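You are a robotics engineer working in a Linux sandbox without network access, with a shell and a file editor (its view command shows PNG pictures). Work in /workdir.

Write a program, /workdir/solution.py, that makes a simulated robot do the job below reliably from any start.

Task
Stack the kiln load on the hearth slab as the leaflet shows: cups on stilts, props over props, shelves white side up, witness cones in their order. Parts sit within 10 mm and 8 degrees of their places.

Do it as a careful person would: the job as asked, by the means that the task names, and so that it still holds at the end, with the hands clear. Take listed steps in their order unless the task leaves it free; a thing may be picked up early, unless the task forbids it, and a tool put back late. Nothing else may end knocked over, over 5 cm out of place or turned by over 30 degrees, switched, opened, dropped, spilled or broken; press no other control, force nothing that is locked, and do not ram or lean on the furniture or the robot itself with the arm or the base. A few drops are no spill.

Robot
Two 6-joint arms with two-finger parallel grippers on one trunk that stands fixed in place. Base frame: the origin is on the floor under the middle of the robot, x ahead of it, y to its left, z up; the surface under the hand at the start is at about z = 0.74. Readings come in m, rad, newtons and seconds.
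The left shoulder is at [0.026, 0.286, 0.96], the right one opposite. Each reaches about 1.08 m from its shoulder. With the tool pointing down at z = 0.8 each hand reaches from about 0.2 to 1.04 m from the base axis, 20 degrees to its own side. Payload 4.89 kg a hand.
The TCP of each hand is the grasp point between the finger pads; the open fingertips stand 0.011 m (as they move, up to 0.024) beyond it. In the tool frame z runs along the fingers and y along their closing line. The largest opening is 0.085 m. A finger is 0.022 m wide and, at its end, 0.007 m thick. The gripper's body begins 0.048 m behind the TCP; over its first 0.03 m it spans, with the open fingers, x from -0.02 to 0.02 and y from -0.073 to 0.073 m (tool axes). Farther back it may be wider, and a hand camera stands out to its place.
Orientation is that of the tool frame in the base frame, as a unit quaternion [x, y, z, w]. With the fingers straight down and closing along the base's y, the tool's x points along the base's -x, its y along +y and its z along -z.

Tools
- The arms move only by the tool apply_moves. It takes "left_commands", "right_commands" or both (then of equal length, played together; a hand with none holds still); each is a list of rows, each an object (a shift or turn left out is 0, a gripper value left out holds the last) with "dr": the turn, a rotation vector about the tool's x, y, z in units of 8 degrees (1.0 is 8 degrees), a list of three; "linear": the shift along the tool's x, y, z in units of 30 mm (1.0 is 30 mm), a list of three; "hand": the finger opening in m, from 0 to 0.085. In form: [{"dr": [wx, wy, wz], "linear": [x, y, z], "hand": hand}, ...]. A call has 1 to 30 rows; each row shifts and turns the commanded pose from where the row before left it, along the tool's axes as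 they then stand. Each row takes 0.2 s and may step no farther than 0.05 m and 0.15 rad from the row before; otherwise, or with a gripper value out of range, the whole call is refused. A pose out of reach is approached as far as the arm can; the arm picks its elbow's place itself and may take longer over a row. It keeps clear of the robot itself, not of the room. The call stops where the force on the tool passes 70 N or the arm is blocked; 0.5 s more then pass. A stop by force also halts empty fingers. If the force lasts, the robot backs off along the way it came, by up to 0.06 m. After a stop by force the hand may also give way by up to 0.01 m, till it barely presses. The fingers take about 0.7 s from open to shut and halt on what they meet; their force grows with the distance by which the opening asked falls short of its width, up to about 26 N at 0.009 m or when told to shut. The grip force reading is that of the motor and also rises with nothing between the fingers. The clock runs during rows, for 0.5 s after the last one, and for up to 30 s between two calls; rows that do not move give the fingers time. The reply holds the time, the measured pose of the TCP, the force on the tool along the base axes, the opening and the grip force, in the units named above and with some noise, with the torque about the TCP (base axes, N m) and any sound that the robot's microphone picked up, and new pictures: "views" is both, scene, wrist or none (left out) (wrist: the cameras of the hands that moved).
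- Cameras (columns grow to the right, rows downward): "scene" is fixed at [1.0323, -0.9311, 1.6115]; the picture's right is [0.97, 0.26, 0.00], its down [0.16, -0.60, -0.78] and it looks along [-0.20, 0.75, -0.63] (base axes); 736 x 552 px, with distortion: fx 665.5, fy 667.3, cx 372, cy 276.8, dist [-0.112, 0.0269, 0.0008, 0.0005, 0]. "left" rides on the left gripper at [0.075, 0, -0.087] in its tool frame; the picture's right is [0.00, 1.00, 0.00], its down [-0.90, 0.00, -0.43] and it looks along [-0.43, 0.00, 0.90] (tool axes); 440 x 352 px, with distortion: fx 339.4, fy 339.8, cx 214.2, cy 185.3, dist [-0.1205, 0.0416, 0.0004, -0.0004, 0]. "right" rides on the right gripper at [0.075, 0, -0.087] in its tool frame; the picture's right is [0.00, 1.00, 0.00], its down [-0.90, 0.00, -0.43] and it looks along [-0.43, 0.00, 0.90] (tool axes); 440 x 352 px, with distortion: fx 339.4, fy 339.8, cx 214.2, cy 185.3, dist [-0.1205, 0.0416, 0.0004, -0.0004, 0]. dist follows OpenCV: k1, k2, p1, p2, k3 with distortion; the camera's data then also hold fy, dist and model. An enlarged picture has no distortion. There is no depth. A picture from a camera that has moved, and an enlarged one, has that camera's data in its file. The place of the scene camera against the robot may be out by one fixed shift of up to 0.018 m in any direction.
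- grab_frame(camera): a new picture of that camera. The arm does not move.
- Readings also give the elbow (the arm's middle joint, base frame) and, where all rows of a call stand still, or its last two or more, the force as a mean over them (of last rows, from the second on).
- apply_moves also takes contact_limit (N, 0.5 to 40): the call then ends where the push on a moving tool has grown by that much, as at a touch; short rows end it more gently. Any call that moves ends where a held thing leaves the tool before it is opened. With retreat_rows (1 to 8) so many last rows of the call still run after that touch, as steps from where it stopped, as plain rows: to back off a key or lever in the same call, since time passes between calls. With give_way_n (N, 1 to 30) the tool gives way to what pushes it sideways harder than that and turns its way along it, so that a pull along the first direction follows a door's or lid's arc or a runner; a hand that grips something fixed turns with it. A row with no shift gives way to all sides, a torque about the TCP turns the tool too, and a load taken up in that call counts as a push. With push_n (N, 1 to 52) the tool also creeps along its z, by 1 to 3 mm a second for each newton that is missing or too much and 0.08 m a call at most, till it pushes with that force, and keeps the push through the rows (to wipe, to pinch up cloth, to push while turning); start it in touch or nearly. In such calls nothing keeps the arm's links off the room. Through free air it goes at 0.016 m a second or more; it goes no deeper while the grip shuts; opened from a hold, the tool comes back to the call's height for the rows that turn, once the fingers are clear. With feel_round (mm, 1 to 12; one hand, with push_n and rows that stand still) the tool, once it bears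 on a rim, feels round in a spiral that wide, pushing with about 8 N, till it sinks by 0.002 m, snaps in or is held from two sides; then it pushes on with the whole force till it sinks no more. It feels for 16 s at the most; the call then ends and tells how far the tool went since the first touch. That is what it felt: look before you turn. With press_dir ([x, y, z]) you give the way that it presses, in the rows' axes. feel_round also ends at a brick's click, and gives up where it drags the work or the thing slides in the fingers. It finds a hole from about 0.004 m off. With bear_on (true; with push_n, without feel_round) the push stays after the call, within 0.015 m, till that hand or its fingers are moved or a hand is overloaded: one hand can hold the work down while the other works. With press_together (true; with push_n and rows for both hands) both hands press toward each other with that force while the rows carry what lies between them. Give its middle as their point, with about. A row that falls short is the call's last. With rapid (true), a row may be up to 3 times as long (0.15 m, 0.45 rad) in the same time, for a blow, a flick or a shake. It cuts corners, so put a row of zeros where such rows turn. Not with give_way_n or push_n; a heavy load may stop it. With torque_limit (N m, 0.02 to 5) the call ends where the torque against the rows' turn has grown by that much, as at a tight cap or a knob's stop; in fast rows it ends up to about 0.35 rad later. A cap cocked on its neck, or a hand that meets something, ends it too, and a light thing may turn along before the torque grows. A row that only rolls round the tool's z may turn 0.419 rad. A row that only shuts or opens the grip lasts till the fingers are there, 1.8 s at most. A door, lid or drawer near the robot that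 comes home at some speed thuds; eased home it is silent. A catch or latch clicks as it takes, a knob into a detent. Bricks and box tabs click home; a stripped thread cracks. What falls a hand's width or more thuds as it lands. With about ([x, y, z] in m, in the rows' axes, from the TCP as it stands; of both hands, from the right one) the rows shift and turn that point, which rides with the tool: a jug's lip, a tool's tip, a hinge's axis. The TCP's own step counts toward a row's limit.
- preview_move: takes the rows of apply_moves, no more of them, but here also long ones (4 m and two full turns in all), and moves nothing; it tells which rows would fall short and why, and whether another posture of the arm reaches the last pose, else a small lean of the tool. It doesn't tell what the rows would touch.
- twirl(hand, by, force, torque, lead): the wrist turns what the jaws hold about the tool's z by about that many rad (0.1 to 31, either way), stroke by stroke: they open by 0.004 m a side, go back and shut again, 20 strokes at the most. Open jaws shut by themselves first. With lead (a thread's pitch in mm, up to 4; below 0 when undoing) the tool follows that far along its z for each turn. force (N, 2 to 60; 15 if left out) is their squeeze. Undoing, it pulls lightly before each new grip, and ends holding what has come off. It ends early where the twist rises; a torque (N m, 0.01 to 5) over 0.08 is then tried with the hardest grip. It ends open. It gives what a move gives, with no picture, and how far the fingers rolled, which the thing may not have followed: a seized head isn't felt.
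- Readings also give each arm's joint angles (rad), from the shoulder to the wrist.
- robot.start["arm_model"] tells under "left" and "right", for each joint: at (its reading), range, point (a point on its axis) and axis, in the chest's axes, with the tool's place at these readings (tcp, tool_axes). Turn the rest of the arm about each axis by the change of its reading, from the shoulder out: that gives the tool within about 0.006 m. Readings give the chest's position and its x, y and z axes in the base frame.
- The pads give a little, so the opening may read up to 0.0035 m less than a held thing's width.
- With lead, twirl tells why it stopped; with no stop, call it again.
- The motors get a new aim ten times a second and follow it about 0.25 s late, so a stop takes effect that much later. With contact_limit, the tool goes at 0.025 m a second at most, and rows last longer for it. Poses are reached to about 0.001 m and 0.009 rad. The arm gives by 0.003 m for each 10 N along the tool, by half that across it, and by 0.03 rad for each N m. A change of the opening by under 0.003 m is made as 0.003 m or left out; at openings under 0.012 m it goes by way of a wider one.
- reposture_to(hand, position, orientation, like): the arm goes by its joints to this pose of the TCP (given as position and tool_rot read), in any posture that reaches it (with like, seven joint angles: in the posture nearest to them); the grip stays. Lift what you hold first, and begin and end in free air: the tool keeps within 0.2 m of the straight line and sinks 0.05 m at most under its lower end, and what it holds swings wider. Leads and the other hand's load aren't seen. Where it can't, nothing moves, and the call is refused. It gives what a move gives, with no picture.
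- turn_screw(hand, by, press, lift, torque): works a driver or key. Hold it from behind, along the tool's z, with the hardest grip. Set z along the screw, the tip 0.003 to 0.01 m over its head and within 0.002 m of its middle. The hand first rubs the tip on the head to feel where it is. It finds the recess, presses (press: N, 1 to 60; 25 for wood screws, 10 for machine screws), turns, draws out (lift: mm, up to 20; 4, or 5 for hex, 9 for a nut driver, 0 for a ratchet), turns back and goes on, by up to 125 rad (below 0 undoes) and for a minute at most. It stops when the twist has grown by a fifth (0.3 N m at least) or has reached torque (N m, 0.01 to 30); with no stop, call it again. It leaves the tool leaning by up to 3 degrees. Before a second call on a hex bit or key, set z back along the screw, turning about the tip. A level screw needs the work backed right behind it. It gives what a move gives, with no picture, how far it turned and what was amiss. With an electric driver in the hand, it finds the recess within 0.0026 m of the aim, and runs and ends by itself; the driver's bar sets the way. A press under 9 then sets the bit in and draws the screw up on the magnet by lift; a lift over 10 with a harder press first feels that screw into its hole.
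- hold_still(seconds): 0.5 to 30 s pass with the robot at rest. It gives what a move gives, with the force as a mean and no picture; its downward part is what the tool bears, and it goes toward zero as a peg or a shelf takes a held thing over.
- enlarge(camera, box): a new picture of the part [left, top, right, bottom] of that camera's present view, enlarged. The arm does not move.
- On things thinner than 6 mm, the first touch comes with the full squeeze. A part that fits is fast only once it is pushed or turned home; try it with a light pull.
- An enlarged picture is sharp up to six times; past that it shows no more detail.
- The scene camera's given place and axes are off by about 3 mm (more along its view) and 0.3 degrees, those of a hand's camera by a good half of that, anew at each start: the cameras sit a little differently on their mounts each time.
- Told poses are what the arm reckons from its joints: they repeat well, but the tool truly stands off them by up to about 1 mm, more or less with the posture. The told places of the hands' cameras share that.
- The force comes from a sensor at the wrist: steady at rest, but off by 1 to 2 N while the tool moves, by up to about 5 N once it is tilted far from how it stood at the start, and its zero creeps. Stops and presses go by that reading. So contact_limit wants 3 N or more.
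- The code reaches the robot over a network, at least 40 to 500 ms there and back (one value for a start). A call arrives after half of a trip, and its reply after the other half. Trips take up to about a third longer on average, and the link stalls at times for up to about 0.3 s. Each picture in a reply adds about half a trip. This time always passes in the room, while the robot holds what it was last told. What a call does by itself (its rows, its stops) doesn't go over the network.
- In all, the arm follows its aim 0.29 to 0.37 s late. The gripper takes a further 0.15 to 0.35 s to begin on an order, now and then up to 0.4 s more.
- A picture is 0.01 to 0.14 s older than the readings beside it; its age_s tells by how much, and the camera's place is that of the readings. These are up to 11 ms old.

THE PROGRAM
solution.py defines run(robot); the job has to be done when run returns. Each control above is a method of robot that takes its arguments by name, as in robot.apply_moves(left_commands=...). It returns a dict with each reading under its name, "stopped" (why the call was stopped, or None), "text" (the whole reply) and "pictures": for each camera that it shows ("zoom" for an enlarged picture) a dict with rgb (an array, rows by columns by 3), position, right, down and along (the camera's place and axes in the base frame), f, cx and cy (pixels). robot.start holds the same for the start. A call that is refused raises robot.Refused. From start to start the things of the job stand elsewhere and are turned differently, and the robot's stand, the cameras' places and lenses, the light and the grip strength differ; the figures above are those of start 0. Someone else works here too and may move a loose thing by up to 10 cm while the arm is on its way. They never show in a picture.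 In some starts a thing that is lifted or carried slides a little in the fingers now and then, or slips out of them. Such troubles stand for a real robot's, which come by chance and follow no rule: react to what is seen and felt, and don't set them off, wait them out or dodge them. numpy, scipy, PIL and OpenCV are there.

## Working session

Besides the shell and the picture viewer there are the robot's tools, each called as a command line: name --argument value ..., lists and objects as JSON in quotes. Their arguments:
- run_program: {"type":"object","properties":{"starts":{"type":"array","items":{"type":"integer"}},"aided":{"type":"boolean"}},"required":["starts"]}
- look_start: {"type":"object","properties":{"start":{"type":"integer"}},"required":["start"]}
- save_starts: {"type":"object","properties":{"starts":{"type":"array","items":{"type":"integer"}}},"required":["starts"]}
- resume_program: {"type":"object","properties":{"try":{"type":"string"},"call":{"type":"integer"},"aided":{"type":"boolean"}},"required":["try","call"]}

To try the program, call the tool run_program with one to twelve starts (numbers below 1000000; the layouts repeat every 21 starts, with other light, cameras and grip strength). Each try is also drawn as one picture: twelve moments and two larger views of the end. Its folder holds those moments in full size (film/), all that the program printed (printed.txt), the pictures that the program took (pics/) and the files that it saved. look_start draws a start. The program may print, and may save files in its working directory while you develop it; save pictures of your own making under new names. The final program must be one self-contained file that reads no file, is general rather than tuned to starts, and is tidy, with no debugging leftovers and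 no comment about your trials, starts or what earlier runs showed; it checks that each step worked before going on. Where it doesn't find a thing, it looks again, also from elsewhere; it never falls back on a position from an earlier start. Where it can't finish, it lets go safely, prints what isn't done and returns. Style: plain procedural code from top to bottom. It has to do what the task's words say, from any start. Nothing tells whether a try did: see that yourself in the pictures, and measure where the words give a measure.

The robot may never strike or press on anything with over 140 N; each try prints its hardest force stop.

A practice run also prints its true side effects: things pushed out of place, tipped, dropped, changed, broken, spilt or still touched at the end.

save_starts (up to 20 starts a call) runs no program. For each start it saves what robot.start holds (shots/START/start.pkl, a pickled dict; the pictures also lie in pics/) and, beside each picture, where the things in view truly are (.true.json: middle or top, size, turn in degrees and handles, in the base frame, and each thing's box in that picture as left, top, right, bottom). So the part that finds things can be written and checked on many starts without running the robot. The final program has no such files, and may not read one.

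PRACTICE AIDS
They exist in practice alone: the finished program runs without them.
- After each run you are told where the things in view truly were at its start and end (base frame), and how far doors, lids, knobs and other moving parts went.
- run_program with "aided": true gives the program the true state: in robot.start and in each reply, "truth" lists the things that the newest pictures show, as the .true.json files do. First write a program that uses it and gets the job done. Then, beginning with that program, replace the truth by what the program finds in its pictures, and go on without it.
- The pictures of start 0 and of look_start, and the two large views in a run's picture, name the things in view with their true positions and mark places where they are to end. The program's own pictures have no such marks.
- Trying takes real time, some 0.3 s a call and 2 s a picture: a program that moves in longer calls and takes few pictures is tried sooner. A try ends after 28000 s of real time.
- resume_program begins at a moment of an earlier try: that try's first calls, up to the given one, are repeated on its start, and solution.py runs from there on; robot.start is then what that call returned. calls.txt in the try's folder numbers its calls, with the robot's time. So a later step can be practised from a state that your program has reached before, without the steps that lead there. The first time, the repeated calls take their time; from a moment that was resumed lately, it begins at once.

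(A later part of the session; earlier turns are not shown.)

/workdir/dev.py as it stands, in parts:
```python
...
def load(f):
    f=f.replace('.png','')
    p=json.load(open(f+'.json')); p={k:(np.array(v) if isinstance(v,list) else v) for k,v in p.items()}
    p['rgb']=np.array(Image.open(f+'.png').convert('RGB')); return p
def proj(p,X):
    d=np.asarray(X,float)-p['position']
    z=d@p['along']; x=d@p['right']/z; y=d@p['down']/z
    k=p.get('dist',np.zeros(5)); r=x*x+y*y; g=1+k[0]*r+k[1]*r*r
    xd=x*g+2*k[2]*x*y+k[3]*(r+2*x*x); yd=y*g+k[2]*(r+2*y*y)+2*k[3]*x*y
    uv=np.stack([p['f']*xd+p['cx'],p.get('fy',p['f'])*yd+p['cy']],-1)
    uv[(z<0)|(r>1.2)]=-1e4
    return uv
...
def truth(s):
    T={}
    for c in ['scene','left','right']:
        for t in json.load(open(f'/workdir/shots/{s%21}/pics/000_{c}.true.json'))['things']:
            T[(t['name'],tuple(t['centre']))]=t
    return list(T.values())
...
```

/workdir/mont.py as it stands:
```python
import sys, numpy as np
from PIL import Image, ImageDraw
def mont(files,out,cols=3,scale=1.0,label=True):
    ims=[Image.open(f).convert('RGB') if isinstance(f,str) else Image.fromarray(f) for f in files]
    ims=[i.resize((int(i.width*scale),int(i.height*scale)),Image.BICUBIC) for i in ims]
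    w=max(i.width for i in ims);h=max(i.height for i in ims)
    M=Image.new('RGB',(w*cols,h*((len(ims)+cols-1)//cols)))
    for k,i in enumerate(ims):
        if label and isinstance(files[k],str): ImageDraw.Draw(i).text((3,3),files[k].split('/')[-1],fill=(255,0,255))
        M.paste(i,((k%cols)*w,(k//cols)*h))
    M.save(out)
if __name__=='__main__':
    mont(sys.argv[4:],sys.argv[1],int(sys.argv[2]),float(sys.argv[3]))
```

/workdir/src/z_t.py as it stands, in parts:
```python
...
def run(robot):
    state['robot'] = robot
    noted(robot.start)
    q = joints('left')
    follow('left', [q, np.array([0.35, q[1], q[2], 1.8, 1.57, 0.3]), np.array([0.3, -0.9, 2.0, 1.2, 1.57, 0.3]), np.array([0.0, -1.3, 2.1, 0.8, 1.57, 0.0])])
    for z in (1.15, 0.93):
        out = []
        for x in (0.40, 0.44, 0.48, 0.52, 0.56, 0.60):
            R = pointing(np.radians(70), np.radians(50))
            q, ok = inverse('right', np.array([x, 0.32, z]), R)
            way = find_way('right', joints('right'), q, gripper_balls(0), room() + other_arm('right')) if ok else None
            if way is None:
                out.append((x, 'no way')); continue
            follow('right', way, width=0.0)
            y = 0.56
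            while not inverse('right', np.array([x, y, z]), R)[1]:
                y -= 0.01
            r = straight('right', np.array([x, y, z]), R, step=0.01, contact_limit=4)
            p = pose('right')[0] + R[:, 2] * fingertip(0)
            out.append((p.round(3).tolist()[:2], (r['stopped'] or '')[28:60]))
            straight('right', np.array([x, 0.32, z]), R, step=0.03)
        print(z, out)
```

run_program --starts '[18]'

```text
start 18: the program ran to its end; ended at 121 s after 37 calls; force stops 0; side effects: none; picture: runs/018_start18/film.png
truly, at the start (base frame, m): hearth slab middle [0.848, -0.005, 0.755], turned -36.0 degrees; tall kiln prop middle [0.713, 0.177, 0.772], turned 155.0 degrees; short kiln prop middle [0.775, -0.125, 0.765], turned 138.0 degrees; tall kiln prop middle [0.759, 0.152, 0.772], turned 101.0 degrees; short kiln prop middle [0.804, 0.32, 0.765], turned 143.0 degrees; tall kiln prop middle [0.74, 0.083, 0.772], turned 117.0 degrees; short kiln prop middle [0.624, 0.015, 0.765], turned 160.0 degrees; kiln stilt middle [0.584, -0.061, 0.746], turned -137.0 degrees; chalky espresso cup middle [0.684, 0.309, 0.761], turned -24.0 degrees; kiln stilt middle [0.47, 0.129, 0.746], turned 140.0 degrees; chalky espresso cup middle [0.616, 0.205, 0.761], turned -152.0 degrees; kiln shelf middle [1.051, -0.164, 0.826], turned 135.0 degrees; kiln shelf middle [1.093, -0.189, 0.826], turned 135.0 degrees; cone holder middle [0.816, -0.26, 0.746], turned -28.0 degrees; witness cone middle [0.782, -0.192, 0.76], turned 85.0 degrees; witness cone middle [0.686, -0.144, 0.76], turned 135.0 degrees
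truly, at the end (base frame, m): hearth slab middle [0.848, -0.005, 0.755], turned -36.0 degrees; tall kiln prop middle [0.713, 0.177, 0.772], turned 155.0 degrees; short kiln prop middle [0.775, -0.125, 0.765], turned 138.0 degrees; tall kiln prop middle [0.759, 0.152, 0.772], turned 101.0 degrees; short kiln prop middle [0.804, 0.32, 0.765], turned 143.0 degrees; tall kiln prop middle [0.74, 0.083, 0.772], turned 117.0 degrees; kiln stilt middle [0.584, -0.061, 0.746], turned -137.0 degrees; chalky espresso cup middle [0.684, 0.309, 0.761], turned -24.0 degrees; kiln stilt middle [0.47, 0.129, 0.746], turned 140.0 degrees; chalky espresso cup middle [0.616, 0.205, 0.761], turned -152.0 degrees; kiln shelf middle [1.051, -0.164, 0.826], turned 135.0 degrees; kiln shelf middle [1.093, -0.189, 0.826], turned 135.0 degrees; cone holder middle [0.816, -0.26, 0.746], turned -28.0 degrees; witness cone middle [0.782, -0.192, 0.76], turned 85.0 degrees; witness cone middle [0.686, -0.144, 0.76], turned 135.0 degrees; witness cone middle [0.97, -0.34, 0.76], turned -152.0 degrees
1.15 [([0.406, 0.461], 'd): the force on the tool change'), ([0.446, 0.393], '): the force on the tool changed'), ([0.486, 0.414], '): the force on the tool changed'), ([0.528, 0.433], 'd): the force on the tool change'), ([0.566, 0.488], ''), ([0.606, 0.467], '')]
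0.93 [([0.406, 0.444], 'd): the force on the tool change'), ([0.447, 0.392], '): the force on the tool changed'), ([0.487, 0.414], 'd): the force on the tool change'), ([0.526, 0.432], 'd): the force on the tool change'), ([0.567, 0.536], ''), ([0.607, 0.517], '')]
```

```bash
cd /workdir; python3 -c "
from dev import *
for s in range(21):
    T=truth(s); o=[]
    for t in T:
        c=np.array(t['centre']); d=np.hypot(c[0]-.06,c[1]+.42)
        if d>0.92 and not any(k in t['name'] for k in ('slab','leaflet','shelf','rack','card')): o.append((round(d,2),t['name'].split()[0]+t['name'].split()[-1][:2],c[:2].round(2).tolist()))
    sl=[t for t in T if 'slab' in t['name']][0]
    print(s,'slab %.2f'%np.hypot(sl['centre'][0]-.06,sl['centre'][1]+.42),' '.join('%.2f %s%s'%(a,b,str(c).replace(' ','')) for a,b,c in sorted(o,reverse=True)))
"
```

```text
0 slab 0.88 1.05 tallpr[0.74,0.38] 0.97 chalkycu[0.65,0.35] 0.92 tallpr[0.68,0.27]
1 slab 0.89 1.02 shortpr[0.76,0.33] 0.96 chalkycu[0.67,0.32]
2 slab 0.87 
3 slab 0.86 1.02 kilnst[0.75,0.34] 0.95 witnessco[0.93,-0.04] 0.94 tallpr[0.66,0.3] 0.94 shortpr[0.74,0.24]
4 slab 0.87 1.12 tallpr[0.78,0.44] 1.07 tallpr[0.8,0.35] 0.97 tallpr[0.74,0.27]
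5 slab 0.90 1.09 tallpr[0.75,0.42] 0.99 witnessco[1.03,-0.26] 0.95 tallpr[0.67,0.31]
6 slab 0.84 1.04 witnessco[1.08,-0.21] 0.99 tallpr[0.69,0.35]
7 slab 0.87 1.04 kilnst[0.71,0.38] 0.93 shortpr[0.77,0.19]
8 slab 0.90 1.05 kilnst[0.75,0.37] 0.96 shortpr[0.71,0.29] 0.92 witnessco[0.9,-0.05]
9 slab 0.86 1.01 tallpr[0.72,0.34] 1.00 shortpr[0.67,0.37]
10 slab 0.86 0.99 tallpr[0.72,0.32] 0.96 chalkycu[0.63,0.35]
11 slab 0.89 1.02 chalkycu[0.69,0.38] 0.98 tallpr[0.96,-0.03] 0.98 kilnst[0.72,0.3]
12 slab 0.88 1.06 tallpr[0.74,0.4] 1.00 tallpr[0.73,0.32] 0.94 shortpr[0.61,0.34]
13 slab 0.87 0.95 shortpr[0.66,0.31] 0.94 witnessco[0.93,-0.07] 0.94 tallpr[0.7,0.26]
14 slab 0.87 1.00 shortpr[0.75,0.3]
15 slab 0.86 1.06 chalkycu[0.7,0.42]
16 slab 0.81 1.07 tallpr[0.78,0.38] 0.99 shortpr[0.66,0.37]
17 slab 0.87 1.06 tallpr[0.78,0.36] 1.01 chalkycu[0.67,0.38]
18 slab 0.89 1.05 shortpr[0.8,0.32] 0.96 chalkycu[0.68,0.31]
19 slab 0.88 1.11 shortpr[0.84,0.38]
20 slab 0.87 1.07 tallpr[0.76,0.39] 0.94 shortpr[0.61,0.35]
```

```bash
cd /workdir; sed -i 's/for z in (1.15, 0.93)/for z in (1.15,)/; s/for x in (0.40, 0.44, 0.48, 0.52, 0.56, 0.60)/for x in (0.40, 0.42, 0.44, 0.46, 0.48, 0.52, 0.56)/; s/(r\[.stopped.\] or ..)\[28:60\]/"T" if r["stopped"] else ""/' src/z_t.py; cat src/a_arm.py src/z_t.py > solution.py; tail -8 solution.py
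```

```text
            y = 0.56
            while not inverse('right', np.array([x, y, z]), R)[1]:
                y -= 0.01
            r = straight('right', np.array([x, y, z]), R, step=0.01, contact_limit=4)
            p = pose('right')[0] + R[:, 2] * fingertip(0)
            out.append((p.round(3).tolist()[:2], "T" if r["stopped"] else ""))
            straight('right', np.array([x, 0.32, z]), R, step=0.03)
        print(z, out)
```

run_program --starts '[4,5,19,20]'

```text
start 4: the program ran to its end; ended at 69 s after 22 calls; force stops 1, the hardest at 70 N; side effects: none; picture: runs/019_start4/film.png
truly, at the start (base frame, m): hearth slab middle [0.802, 0.042, 0.755], turned -127.0 degrees; tall kiln prop middle [0.784, 0.44, 0.772], turned -132.0 degrees; short kiln prop middle [0.685, 0.115, 0.765], turned -20.0 degrees; tall kiln prop middle [0.797, 0.35, 0.772], turned -100.0 degrees; short kiln prop middle [0.625, 0.054, 0.765], turned 131.0 degrees; tall kiln prop middle [0.742, 0.272, 0.772], turned 28.0 degrees; short kiln prop middle [0.554, 0.161, 0.765], turned -14.0 degrees; kiln stilt middle [0.69, 0.19, 0.746], turned 35.0 degrees; chalky espresso cup middle [0.508, 0.212, 0.761], turned 102.0 degrees; kiln stilt middle [0.472, 0.046, 0.746], turned 81.0 degrees; chalky espresso cup middle [0.572, -0.004, 0.761], turned -160.0 degrees; kiln shelf middle [1.03, -0.139, 0.826], turned 0.0 degrees; kiln shelf middle [1.044, -0.186, 0.826], turned 0.0 degrees; cone holder middle [0.594, -0.1, 0.746], turned 21.0 degrees; witness cone middle [0.759, -0.154, 0.76], turned 62.0 degrees; witness cone middle [0.87, -0.105, 0.76], turned -146.0 degrees
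truly, at the end (base frame, m): hearth slab middle [0.802, 0.042, 0.755], turned -127.0 degrees; tall kiln prop middle [0.784, 0.44, 0.772], turned -132.0 degrees; short kiln prop middle [0.685, 0.115, 0.765], turned -20.0 degrees; tall kiln prop middle [0.797, 0.35, 0.772], turned -100.0 degrees; short kiln prop middle [0.625, 0.054, 0.765], turned 131.0 degrees; tall kiln prop middle [0.742, 0.272, 0.772], turned 28.0 degrees; short kiln prop middle [0.554, 0.161, 0.765], turned -14.0 degrees; kiln stilt middle [0.69, 0.19, 0.746], turned 35.0 degrees; chalky espresso cup middle [0.508, 0.212, 0.761], turned 102.0 degrees; kiln stilt middle [0.472, 0.046, 0.746], turned 81.0 degrees; chalky espresso cup middle [0.572, -0.004, 0.761], turned -160.0 degrees; kiln shelf middle [1.03, -0.139, 0.826], turned 0.0 degrees; kiln shelf middle [1.044, -0.186, 0.826], turned 0.0 degrees; cone holder middle [0.594, -0.1, 0.746], turned 21.0 degrees; witness cone middle [0.759, -0.154, 0.76], turned 62.0 degrees; witness cone middle [0.87, -0.105, 0.76], turned -146.0 degrees
1.15 [([0.406, 0.431], 'T'), ([0.428, 0.433], 'T'), ([0.447, 0.45], 'T'), ([0.466, 0.456], 'T'), ([0.487, 0.466], 'T'), ([0.527, 0.508], ''), ([0.567, 0.488], '')]

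start 5: the program ran to its end; ended at 72 s after 22 calls; force stops 1, the hardest at 70 N; side effects: none; picture: runs/019_start5/film.png
truly, at the start (base frame, m): hearth slab middle [0.816, 0.065, 0.755], turned -43.0 degrees; tall kiln prop middle [0.503, 0.031, 0.772], turned -40.0 degrees; short kiln prop middle [0.592, 0.139, 0.765], turned -169.0 degrees; tall kiln prop middle [0.666, 0.313, 0.772], turned -6.0 degrees; short kiln prop middle [0.615, -0.106, 0.765], turned 133.0 degrees; tall kiln prop middle [0.752, 0.417, 0.772], turned 179.0 degrees; short kiln prop middle [0.581, -0.036, 0.765], turned -143.0 degrees; kiln stilt middle [0.658, 0.03, 0.746], turned 87.0 degrees; chalky espresso cup middle [0.578, 0.317, 0.761], turned 36.0 degrees; kiln stilt middle [0.679, 0.174, 0.746], turned 111.0 degrees; chalky espresso cup middle [0.553, 0.207, 0.761], turned -58.0 degrees; kiln shelf middle [0.992, -0.116, 0.826], turned 135.0 degrees; kiln shelf middle [1.027, -0.149, 0.826], turned 135.0 degrees; cone holder middle [0.725, -0.094, 0.746], turned -74.0 degrees; witness cone middle [0.821, -0.219, 0.76], turned -172.0 degrees; witness cone middle [1.033, -0.264, 0.76], turned -162.0 degrees
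truly, at the end (base frame, m): hearth slab middle [0.816, 0.065, 0.755], turned -43.0 degrees; tall kiln prop middle [0.503, 0.031, 0.772], turned -40.0 degrees; short kiln prop middle [0.592, 0.139, 0.765], turned -169.0 degrees; tall kiln prop middle [0.666, 0.313, 0.772], turned -6.0 degrees; short kiln prop middle [0.615, -0.106, 0.765], turned 133.0 degrees; tall kiln prop middle [0.752, 0.417, 0.772], turned 179.0 degrees; short kiln prop middle [0.581, -0.036, 0.765], turned -143.0 degrees; kiln stilt middle [0.658, 0.03, 0.746], turned 87.0 degrees; chalky espresso cup middle [0.578, 0.317, 0.761], turned 36.0 degrees; kiln stilt middle [0.679, 0.174, 0.746], turned 111.0 degrees; chalky espresso cup middle [0.553, 0.207, 0.761], turned -58.0 degrees; kiln shelf middle [0.992, -0.116, 0.826], turned 135.0 degrees; kiln shelf middle [1.027, -0.149, 0.826], turned 135.0 degrees; cone holder middle [0.725, -0.094, 0.746], turned -74.0 degrees; terracotta salt dish middle [0.703, -0.259, 0.751], turned 119.0 degrees
1.15 [([0.406, 0.431], 'T'), ([0.427, 0.432], 'T'), ([0.447, 0.45], 'T'), ([0.466, 0.456], 'T'), ([0.487, 0.465], 'T'), ([0.527, 0.507], ''), ([0.567, 0.489], '')]

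start 19: the program ran to its end; ended at 69 s after 22 calls; force stops 2, the hardest at 70 N; side effects: none; picture: runs/019_start19/film.png
truly, at the start (base frame, m): hearth slab middle [0.812, 0.042, 0.755], turned -41.0 degrees; tall kiln prop middle [0.603, 0.268, 0.772], turned 61.0 degrees; short kiln prop middle [0.665, -0.173, 0.765], turned 110.0 degrees; tall kiln prop middle [0.619, 0.013, 0.772], turned 48.0 degrees; short kiln prop middle [0.679, 0.236, 0.765], turned 98.0 degrees; tall kiln prop middle [0.669, 0.114, 0.772], turned -153.0 degrees; short kiln prop middle [0.838, 0.375, 0.765], turned 94.0 degrees; kiln stilt middle [0.73, 0.156, 0.746], turned 52.0 degrees; chalky espresso cup middle [0.599, 0.154, 0.761], turned -16.0 degrees; kiln stilt middle [0.506, 0.057, 0.746], turned -30.0 degrees; chalky espresso cup middle [0.5, 0.196, 0.761], turned -106.0 degrees; kiln shelf middle [1.004, -0.132, 0.826], turned 135.0 degrees; kiln shelf middle [1.038, -0.165, 0.826], turned 135.0 degrees; cone holder middle [0.779, -0.208, 0.746], turned 107.0 degrees; witness cone middle [0.706, -0.101, 0.76], turned 143.0 degrees; witness cone middle [0.566, 0.011, 0.76], turned -136.0 degrees
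truly, at the end (base frame, m): hearth slab middle [0.812, 0.042, 0.755], turned -41.0 degrees; tall kiln prop middle [0.603, 0.268, 0.772], turned 61.0 degrees; short kiln prop middle [0.665, -0.173, 0.765], turned 110.0 degrees; tall kiln prop middle [0.619, 0.013, 0.772], turned 48.0 degrees; short kiln prop middle [0.679, 0.236, 0.765], turned 98.0 degrees; tall kiln prop middle [0.669, 0.114, 0.772], turned -153.0 degrees; short kiln prop middle [0.838, 0.375, 0.765], turned 94.0 degrees; kiln stilt middle [0.73, 0.156, 0.746], turned 52.0 degrees; chalky espresso cup middle [0.599, 0.154, 0.761], turned -16.0 degrees; kiln stilt middle [0.506, 0.057, 0.746], turned -30.0 degrees; chalky espresso cup middle [0.5, 0.196, 0.761], turned -106.0 degrees; kiln shelf middle [1.004, -0.132, 0.826], turned 135.0 degrees; kiln shelf middle [1.038, -0.165, 0.826], turned 135.0 degrees; cone holder middle [0.779, -0.208, 0.746], turned 107.0 degrees; witness cone middle [0.706, -0.101, 0.76], turned 143.0 degrees; witness cone middle [0.566, 0.011, 0.76], turned -136.0 degrees
1.15 [([0.406, 0.432], 'T'), ([0.43, 0.434], 'T'), ([0.446, 0.45], 'T'), ([0.467, 0.456], 'T'), ([0.487, 0.465], 'T'), ([0.528, 0.508], ''), ([0.566, 0.487], '')]

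start 20: the program ran to its end; ended at 70 s after 22 calls; force stops 0; side effects: none; picture: runs/019_start20/film.png
truly, at the start (base frame, m): hearth slab middle [0.804, 0.035, 0.755], turned -38.0 degrees; tall kiln prop middle [0.697, 0.235, 0.772], turned -61.0 degrees; short kiln prop middle [0.508, 0.185, 0.765], turned 135.0 degrees; tall kiln prop middle [0.745, 0.193, 0.772], turned 130.0 degrees; short kiln prop middle [0.658, -0.013, 0.765], turned 160.0 degrees; tall kiln prop middle [0.764, 0.389, 0.772], turned -29.0 degrees; short kiln prop middle [0.609, 0.347, 0.765], turned 75.0 degrees; kiln stilt middle [0.493, 0.088, 0.746], turned -2.0 degrees; chalky espresso cup middle [0.526, -0.009, 0.761], turned 94.0 degrees; kiln stilt middle [0.584, 0.075, 0.746], turned 73.0 degrees; chalky espresso cup middle [0.683, -0.119, 0.761], turned -87.0 degrees; kiln shelf middle [1.02, -0.111, 0.826], turned 135.0 degrees; kiln shelf middle [1.056, -0.143, 0.826], turned 135.0 degrees; cone holder middle [0.583, 0.225, 0.746], turned 75.0 degrees; witness cone middle [0.812, -0.239, 0.76], turned 51.0 degrees; witness cone middle [0.599, -0.102, 0.76], turned -4.0 degrees
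truly, at the end (base frame, m): hearth slab middle [0.804, 0.035, 0.755], turned -38.0 degrees; tall kiln prop middle [0.697, 0.235, 0.772], turned -61.0 degrees; short kiln prop middle [0.508, 0.185, 0.765], turned 135.0 degrees; tall kiln prop middle [0.745, 0.193, 0.772], turned 130.0 degrees; short kiln prop middle [0.658, -0.013, 0.765], turned 160.0 degrees; tall kiln prop middle [0.764, 0.389, 0.772], turned -29.0 degrees; short kiln prop middle [0.609, 0.347, 0.765], turned 75.0 degrees; kiln stilt middle [0.493, 0.088, 0.746], turned -2.0 degrees; chalky espresso cup middle [0.526, -0.009, 0.761], turned 94.0 degrees; kiln stilt middle [0.584, 0.075, 0.746], turned 73.0 degrees; chalky espresso cup middle [0.683, -0.119, 0.761], turned -87.0 degrees; kiln shelf middle [1.02, -0.111, 0.826], turned 135.0 degrees; kiln shelf middle [1.056, -0.143, 0.826], turned 135.0 degrees; cone holder middle [0.583, 0.225, 0.746], turned 75.0 degrees; witness cone middle [0.812, -0.239, 0.76], turned 51.0 degrees; witness cone middle [0.599, -0.102, 0.76], turned -4.0 degrees
1.15 [([0.406, 0.431], 'T'), ([0.427, 0.433], 'T'), ([0.446, 0.451], 'T'), ([0.466, 0.456], 'T'), ([0.486, 0.465], 'T'), ([0.526, 0.507], ''), ([0.567, 0.488], '')]
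```

```bash
cd /workdir; python3 -c "
from dev import *
for t in truth(0): print({k:v for k,v in t.items() if k!='box'})
" | cut -c1-260 | awk '!s[$2$3$4]++'; ls runs/005_start0/pics | grep zoom.png | tr '\n' ' '; python3 mont.py tmp/a.png 3 1.3 runs/005_start0/pics/{017,022,056,061,065,070}_zoom.png
```

```text
{'name': 'hearth slab', 'centre': [0.806, 0.039, 0.755], 'size': [0.18, 0.18, 0.03], 'yaw': -46.0, 'tilt': 0, 'foot_top_z': [0.74, 0.77]}
{'name': 'tall kiln prop', 'centre': [0.677, 0.266, 0.772], 'size': [0.026, 0.026, 0.065], 'yaw': 133.0, 'tilt': 0, 'foot_top_z': [0.74, 0.805]}
{'name': 'short kiln prop', 'centre': [0.731, 0.203, 0.765], 'size': [0.026, 0.026, 0.05], 'yaw': 157.0, 'tilt': 0, 'foot_top_z': [0.74, 0.79]}
{'name': 'kiln stilt', 'centre': [0.627, 0.126, 0.746], 'size': [0.034, 0.034, 0.013], 'yaw': -160.0, 'tilt': 0, 'foot_top_z': [0.74, 0.753]}
{'name': 'chalky espresso cup', 'centre': [0.648, 0.346, 0.761], 'size': [0.05, 0.048, 0.042], 'yaw': 104.0, 'tilt': 0, 'foot_top_z': [0.74, 0.782]}
{'name': 'kiln shelf', 'centre': [0.994, -0.11, 0.826], 'size': [0.16, 0.16, 0.009], 'yaw': 135.0, 'tilt': 90, 'foot_top_z': [0.746, 0.906]}
{'name': 'cone holder', 'centre': [0.572, -0.092, 0.746], 'size': [0.086, 0.027, 0.013], 'yaw': 107.0, 'tilt': 0, 'foot_top_z': [0.74, 0.753]}
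{'name': 'witness cone', 'centre': [0.936, -0.315, 0.76], 'size': [0.016, 0.014, 0.04], 'yaw': 172.0, 'tilt': 0, 'foot_top_z': [0.74, 0.78]}
002_zoom.png 003_zoom.png 004_zoom.png 005_zoom.png 006_zoom.png 007_zoom.png 008_zoom.png 009_zoom.png 010_zoom.png 011_zoom.png 012_zoom.png 017_zoom.png 022_zoom.png 027_zoom.png 032_zoom.png 037_zoom.png 041_zoom.png 046_zoom.png 051_zoom.png 056_zoom.png 061_zoom.png 065_zoom.png 070_zoom.png 
```

View /workdir/tmp/a.png

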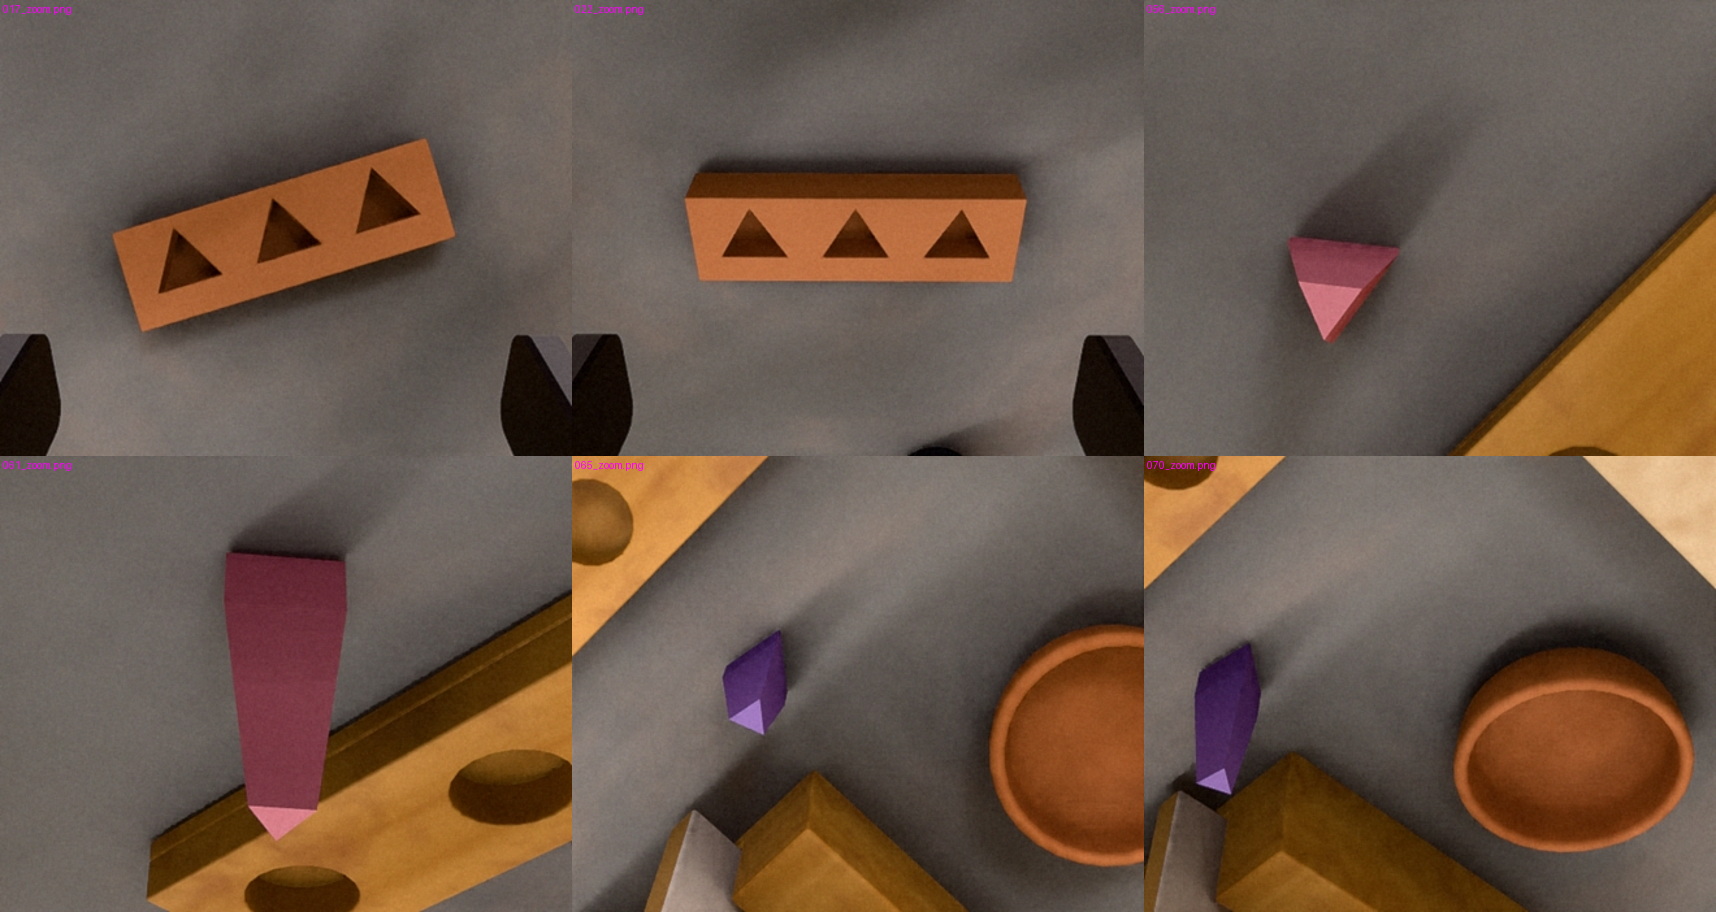

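```bash
cd /workdir; cat > tmp/t.py <<'E'
import sys; sys.path.insert(0,'/workdir')
from dev import *
# table colour at the same table points in each picture
X,Y=np.meshgrid(np.arange(.35,1.0,.01),np.arange(-.4,.3,.01)); P=np.stack([X,Y,X*0+.74],-1).reshape(-1,3)
a=(P[:,0]-P[:,1])*.7071; b=(P[:,0]+P[:,1])*.7071; P=P[(a>.15)&(b>.15)&(b<.6)]
def tc(p):
    uv=proj(p,P).astype(int); h,w=p['rgb'].shape[:2]; k=(uv[:,0]>=0)&(uv[:,0]<w)&(uv[:,1]>=0)&(uv[:,1]<h)
    return np.median(p['rgb'][uv[k,1],uv[k,0]],0).astype(int).tolist() if k.sum()>5 else None
for s in (0,1,2,3,7,12,15,19):
    d=glob.glob(f'runs/0[01][09]_start{s}')[0]
    print(s,' '.join(f.split('/')[-1][4]+str(tc(load(f))).replace(' ','') for f in sorted(glob.glob(d+'/pics/*.png'))))
print(' '.join(f.split('/')[-1][:5]+str(np.median(load(f)['rgb'].reshape(-1,3),0).astype(int).tolist()).replace(' ','') for f in sorted(glob.glob('runs/005_start0/pics/*.png'))[14:]))
E
python3 tmp/t.py; python3 mont.py tmp/a.png 4 1.0 runs/009_start{1,2,3,7}/pics/002_right.png runs/010_start{12,15,17,19}/pics/005_left.png runs/009_start{4,6}/pics/00[67]_left.png runs/010_start{11,16}/pics/006_left.png
```

```text
0 l[175,165,163] r[160,148,139] s[119,107,99] r[141,131,125] r[142,131,124] l[151,142,141] l[128,119,116] l[160,150,147] s[116,104,95]
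1 l[130,120,110] r[155,148,138] s[119,111,102] r[146,139,130] r[152,145,135] l[143,132,121] l[118,109,99] l[142,133,123] s[118,111,103]
2 l[196,188,168] r[192,170,147] s[143,135,120] r[179,158,136] r[181,160,138] l[185,178,159] l[146,140,121] l[180,172,153] s[140,132,117]
3 l[165,162,162] r[146,141,135] s[129,124,116] r[142,137,132] r[134,128,123] l[129,127,127] l[119,115,111] l[144,141,139] s[129,124,120]
7 l[127,130,128] r[166,167,163] s[125,127,122] r[155,154,148] r[149,149,145] l[143,146,142] l[115,116,112] l[156,155,146] s[126,128,122]
12 l[207,187,163] r[160,151,134] s[134,125,111] r[156,147,131] r[159,150,133] l[209,189,164] l[161,143,120] l[184,166,143] s[135,127,113]
15 l[138,122,108] r[115,112,105] s[107,103,95] r[109,107,100] r[114,112,104] l[137,122,109] l[110,97,83] l[140,126,112] s[105,104,98]
19 l[187,172,163] r[188,178,167] s[172,146,132]
012_z[182,166,163] 016_r[124,114,108] 017_z[103,93,87] 021_r[133,124,115] 022_z[105,97,89] 026_r[110,100,95] 027_z[82,75,70] 031_r[129,117,110] 032_z[80,71,64] 035_r[111,102,97] 037_z[100,94,88] 040_r[128,118,110] 041_z[104,104,86] 045_r[114,104,98] 046_z[116,107,102] 050_r[142,129,122] 051_z[111,98,92] 055_r[143,131,121] 056_z[101,93,85] 059_r[123,112,102] 061_z[107,98,86] 064_r[147,130,119] 065_z[112,88,75] 069_r[145,132,120] 070_z[105,85,76]
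```

View /workdir/tmp/a.png

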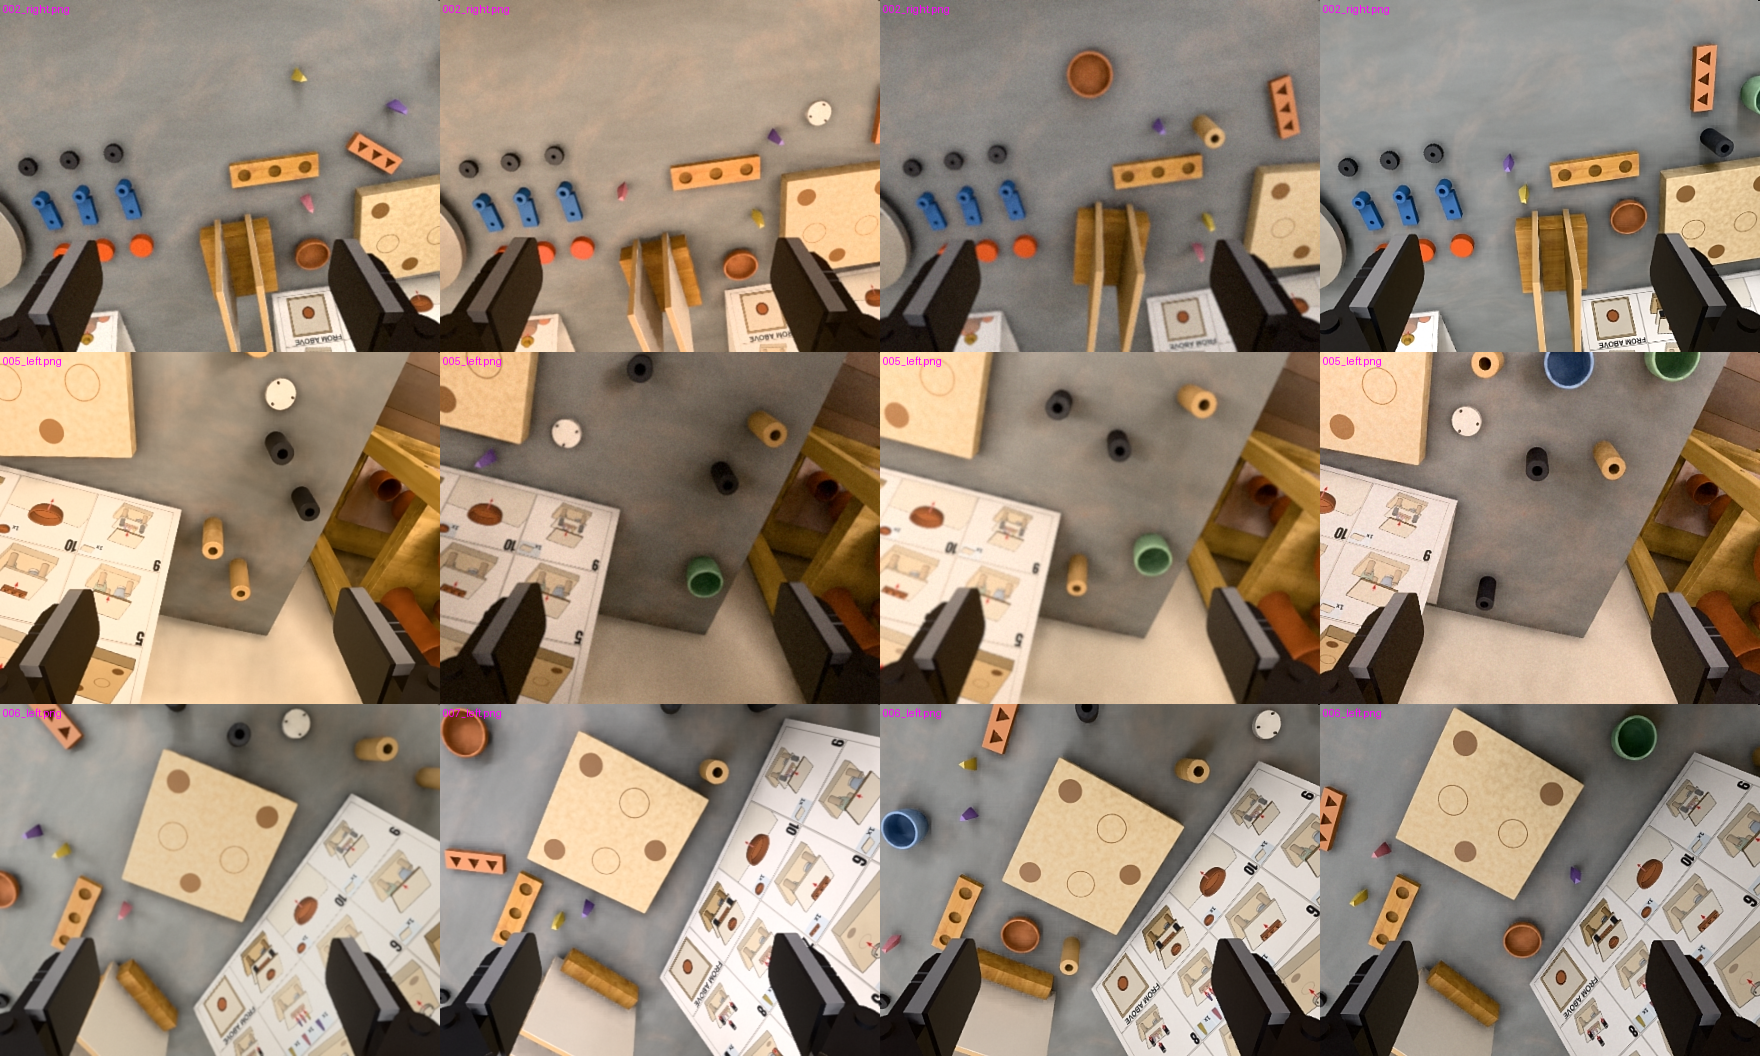

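```bash
cd /workdir; python3 -c "
from dev import *
for s in range(21):
    T=truth(s); sl=[t for t in T if 'slab' in t['name']][0]; sh=[t for t in T if 'shelf' in t['name']]
    d=np.array(sh[1]['centre'])-sh[0]['centre']
    print(s,sl['centre'][:2],sl['yaw'],'|',sh[0]['centre'][:2],sh[1]['centre'][:2],round(np.degrees(np.arctan2(d[1],d[0]))), sorted(set(t['name'] for t in T)-{'hearth slab','tall kiln prop','short kiln prop','kiln stilt','chalky espresso cup','kiln shelf','cone holder','witness cone'}))
"
cat > tmp/t.py <<'E'
import sys; sys.path.insert(0,'/workdir')
from dev import *
out=[]
for s in range(21):
    d=glob.glob(f'runs/0[01][09]_start{s}')[0]
    p=load(sorted(glob.glob(d+'/pics/000_scene.png'))[-1])
    # leaflet plane guess: rectify
    c=np.array([.98,.18,.873]); u=np.array([.7071,-.7071,0]); v=np.array([.7071*.5,.7071*.5,.866])
    U,V=np.meshgrid(np.arange(-.26,.26,.002),np.arange(.2,-.17,-.002))
    uv=proj(p,c+U[...,None]*u+V[...,None]*v).astype(np.float32)
    out.append(cv2.remap(p['rgb'],uv[...,0],uv[...,1],cv2.INTER_CUBIC))
mont(out,'tmp/a.png',6,1.2)
E
python3 tmp/t.py
```

```text
0 [0.806, 0.039] -46.0 | [0.994, -0.11] [1.028, -0.144] -45 []
1 [0.808, 0.07] -44.0 | [1.001, -0.109] [1.036, -0.142] -43 []
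2 [0.806, 0.028] -45.0 | [1.043, -0.117] [1.08, -0.147] -39 []
3 [0.778, 0.062] -50.0 | [0.999, -0.14] [1.025, -0.181] -58 []
4 [0.802, 0.042] -127.0 | [1.03, -0.139] [1.044, -0.186] -73 []
5 [0.816, 0.065] -43.0 | [0.992, -0.116] [1.027, -0.149] -43 []
6 [0.78, 0.004] -43.0 | [1.018, -0.108] [1.047, -0.146] -53 []
7 [0.806, 0.029] -45.0 | [1.002, -0.124] [1.033, -0.161] -50 []
8 [0.815, 0.066] -43.0 | [1.024, -0.115] [1.058, -0.148] -44 []
9 [0.775, 0.064] -43.0 | [1.014, -0.116] [1.049, -0.15] -44 []
10 [0.796, 0.033] -50.0 | [0.942, -0.061] [0.97, -0.1] -54 []
11 [0.82, 0.041] -44.0 | [0.99, -0.146] [1.027, -0.176] -39 []
12 [0.795, 0.059] -31.0 | [1.022, -0.139] [1.054, -0.174] -48 []
13 [0.803, 0.032] -45.0 | [1.012, -0.15] [1.055, -0.173] -28 []
14 [0.806, 0.028] -45.0 | [1.006, -0.155] [1.037, -0.192] -50 []
15 [0.807, 0.013] -45.0 | [1.022, -0.121] [1.053, -0.158] -50 []
16 [0.751, 0.006] -136.0 | [1.032, -0.14] [1.056, -0.182] -60 []
17 [0.806, 0.029] -45.0 | [0.976, -0.079] [1.0, -0.121] -60 []
18 [0.848, -0.005] -36.0 | [1.051, -0.164] [1.093, -0.189] -31 []
19 [0.812, 0.042] -41.0 | [1.004, -0.132] [1.038, -0.165] -44 []
20 [0.804, 0.035] -38.0 | [1.02, -0.111] [1.056, -0.143] -42 []
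```

View /workdir/tmp/a.png

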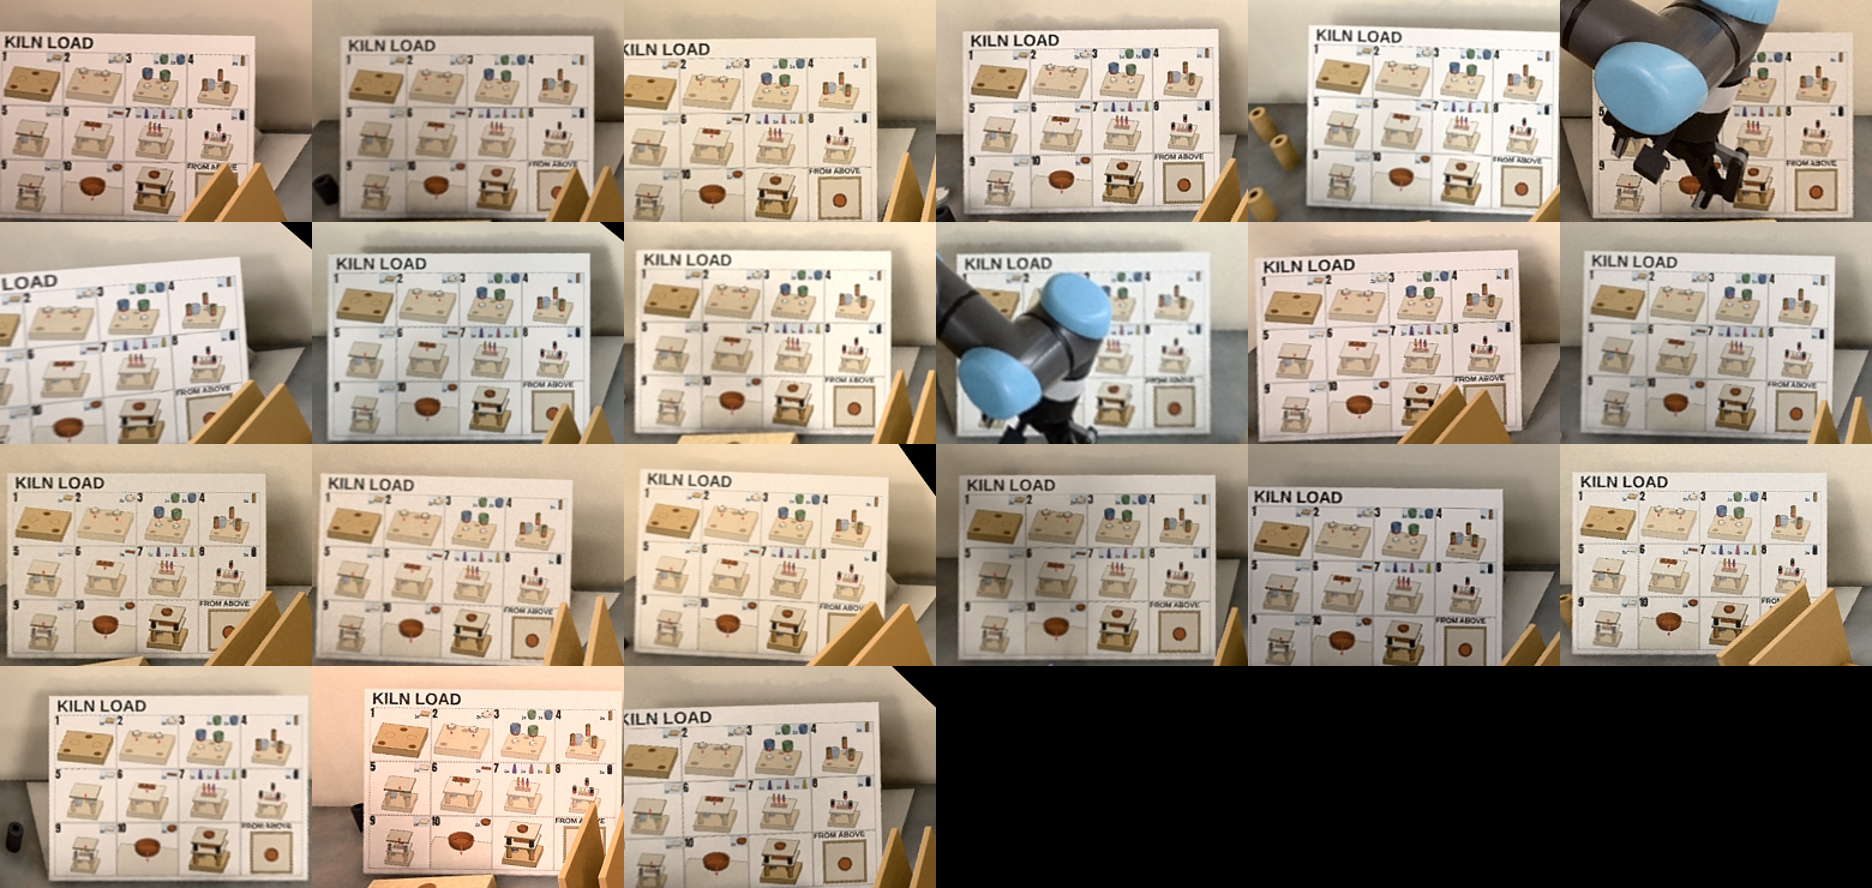

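```bash
cd /workdir; python3 mont.py tmp/a.png 3 1.2 runs/005_start0/pics/{027,032,037,041,046,051}_zoom.png
```

```text
(no output)
```

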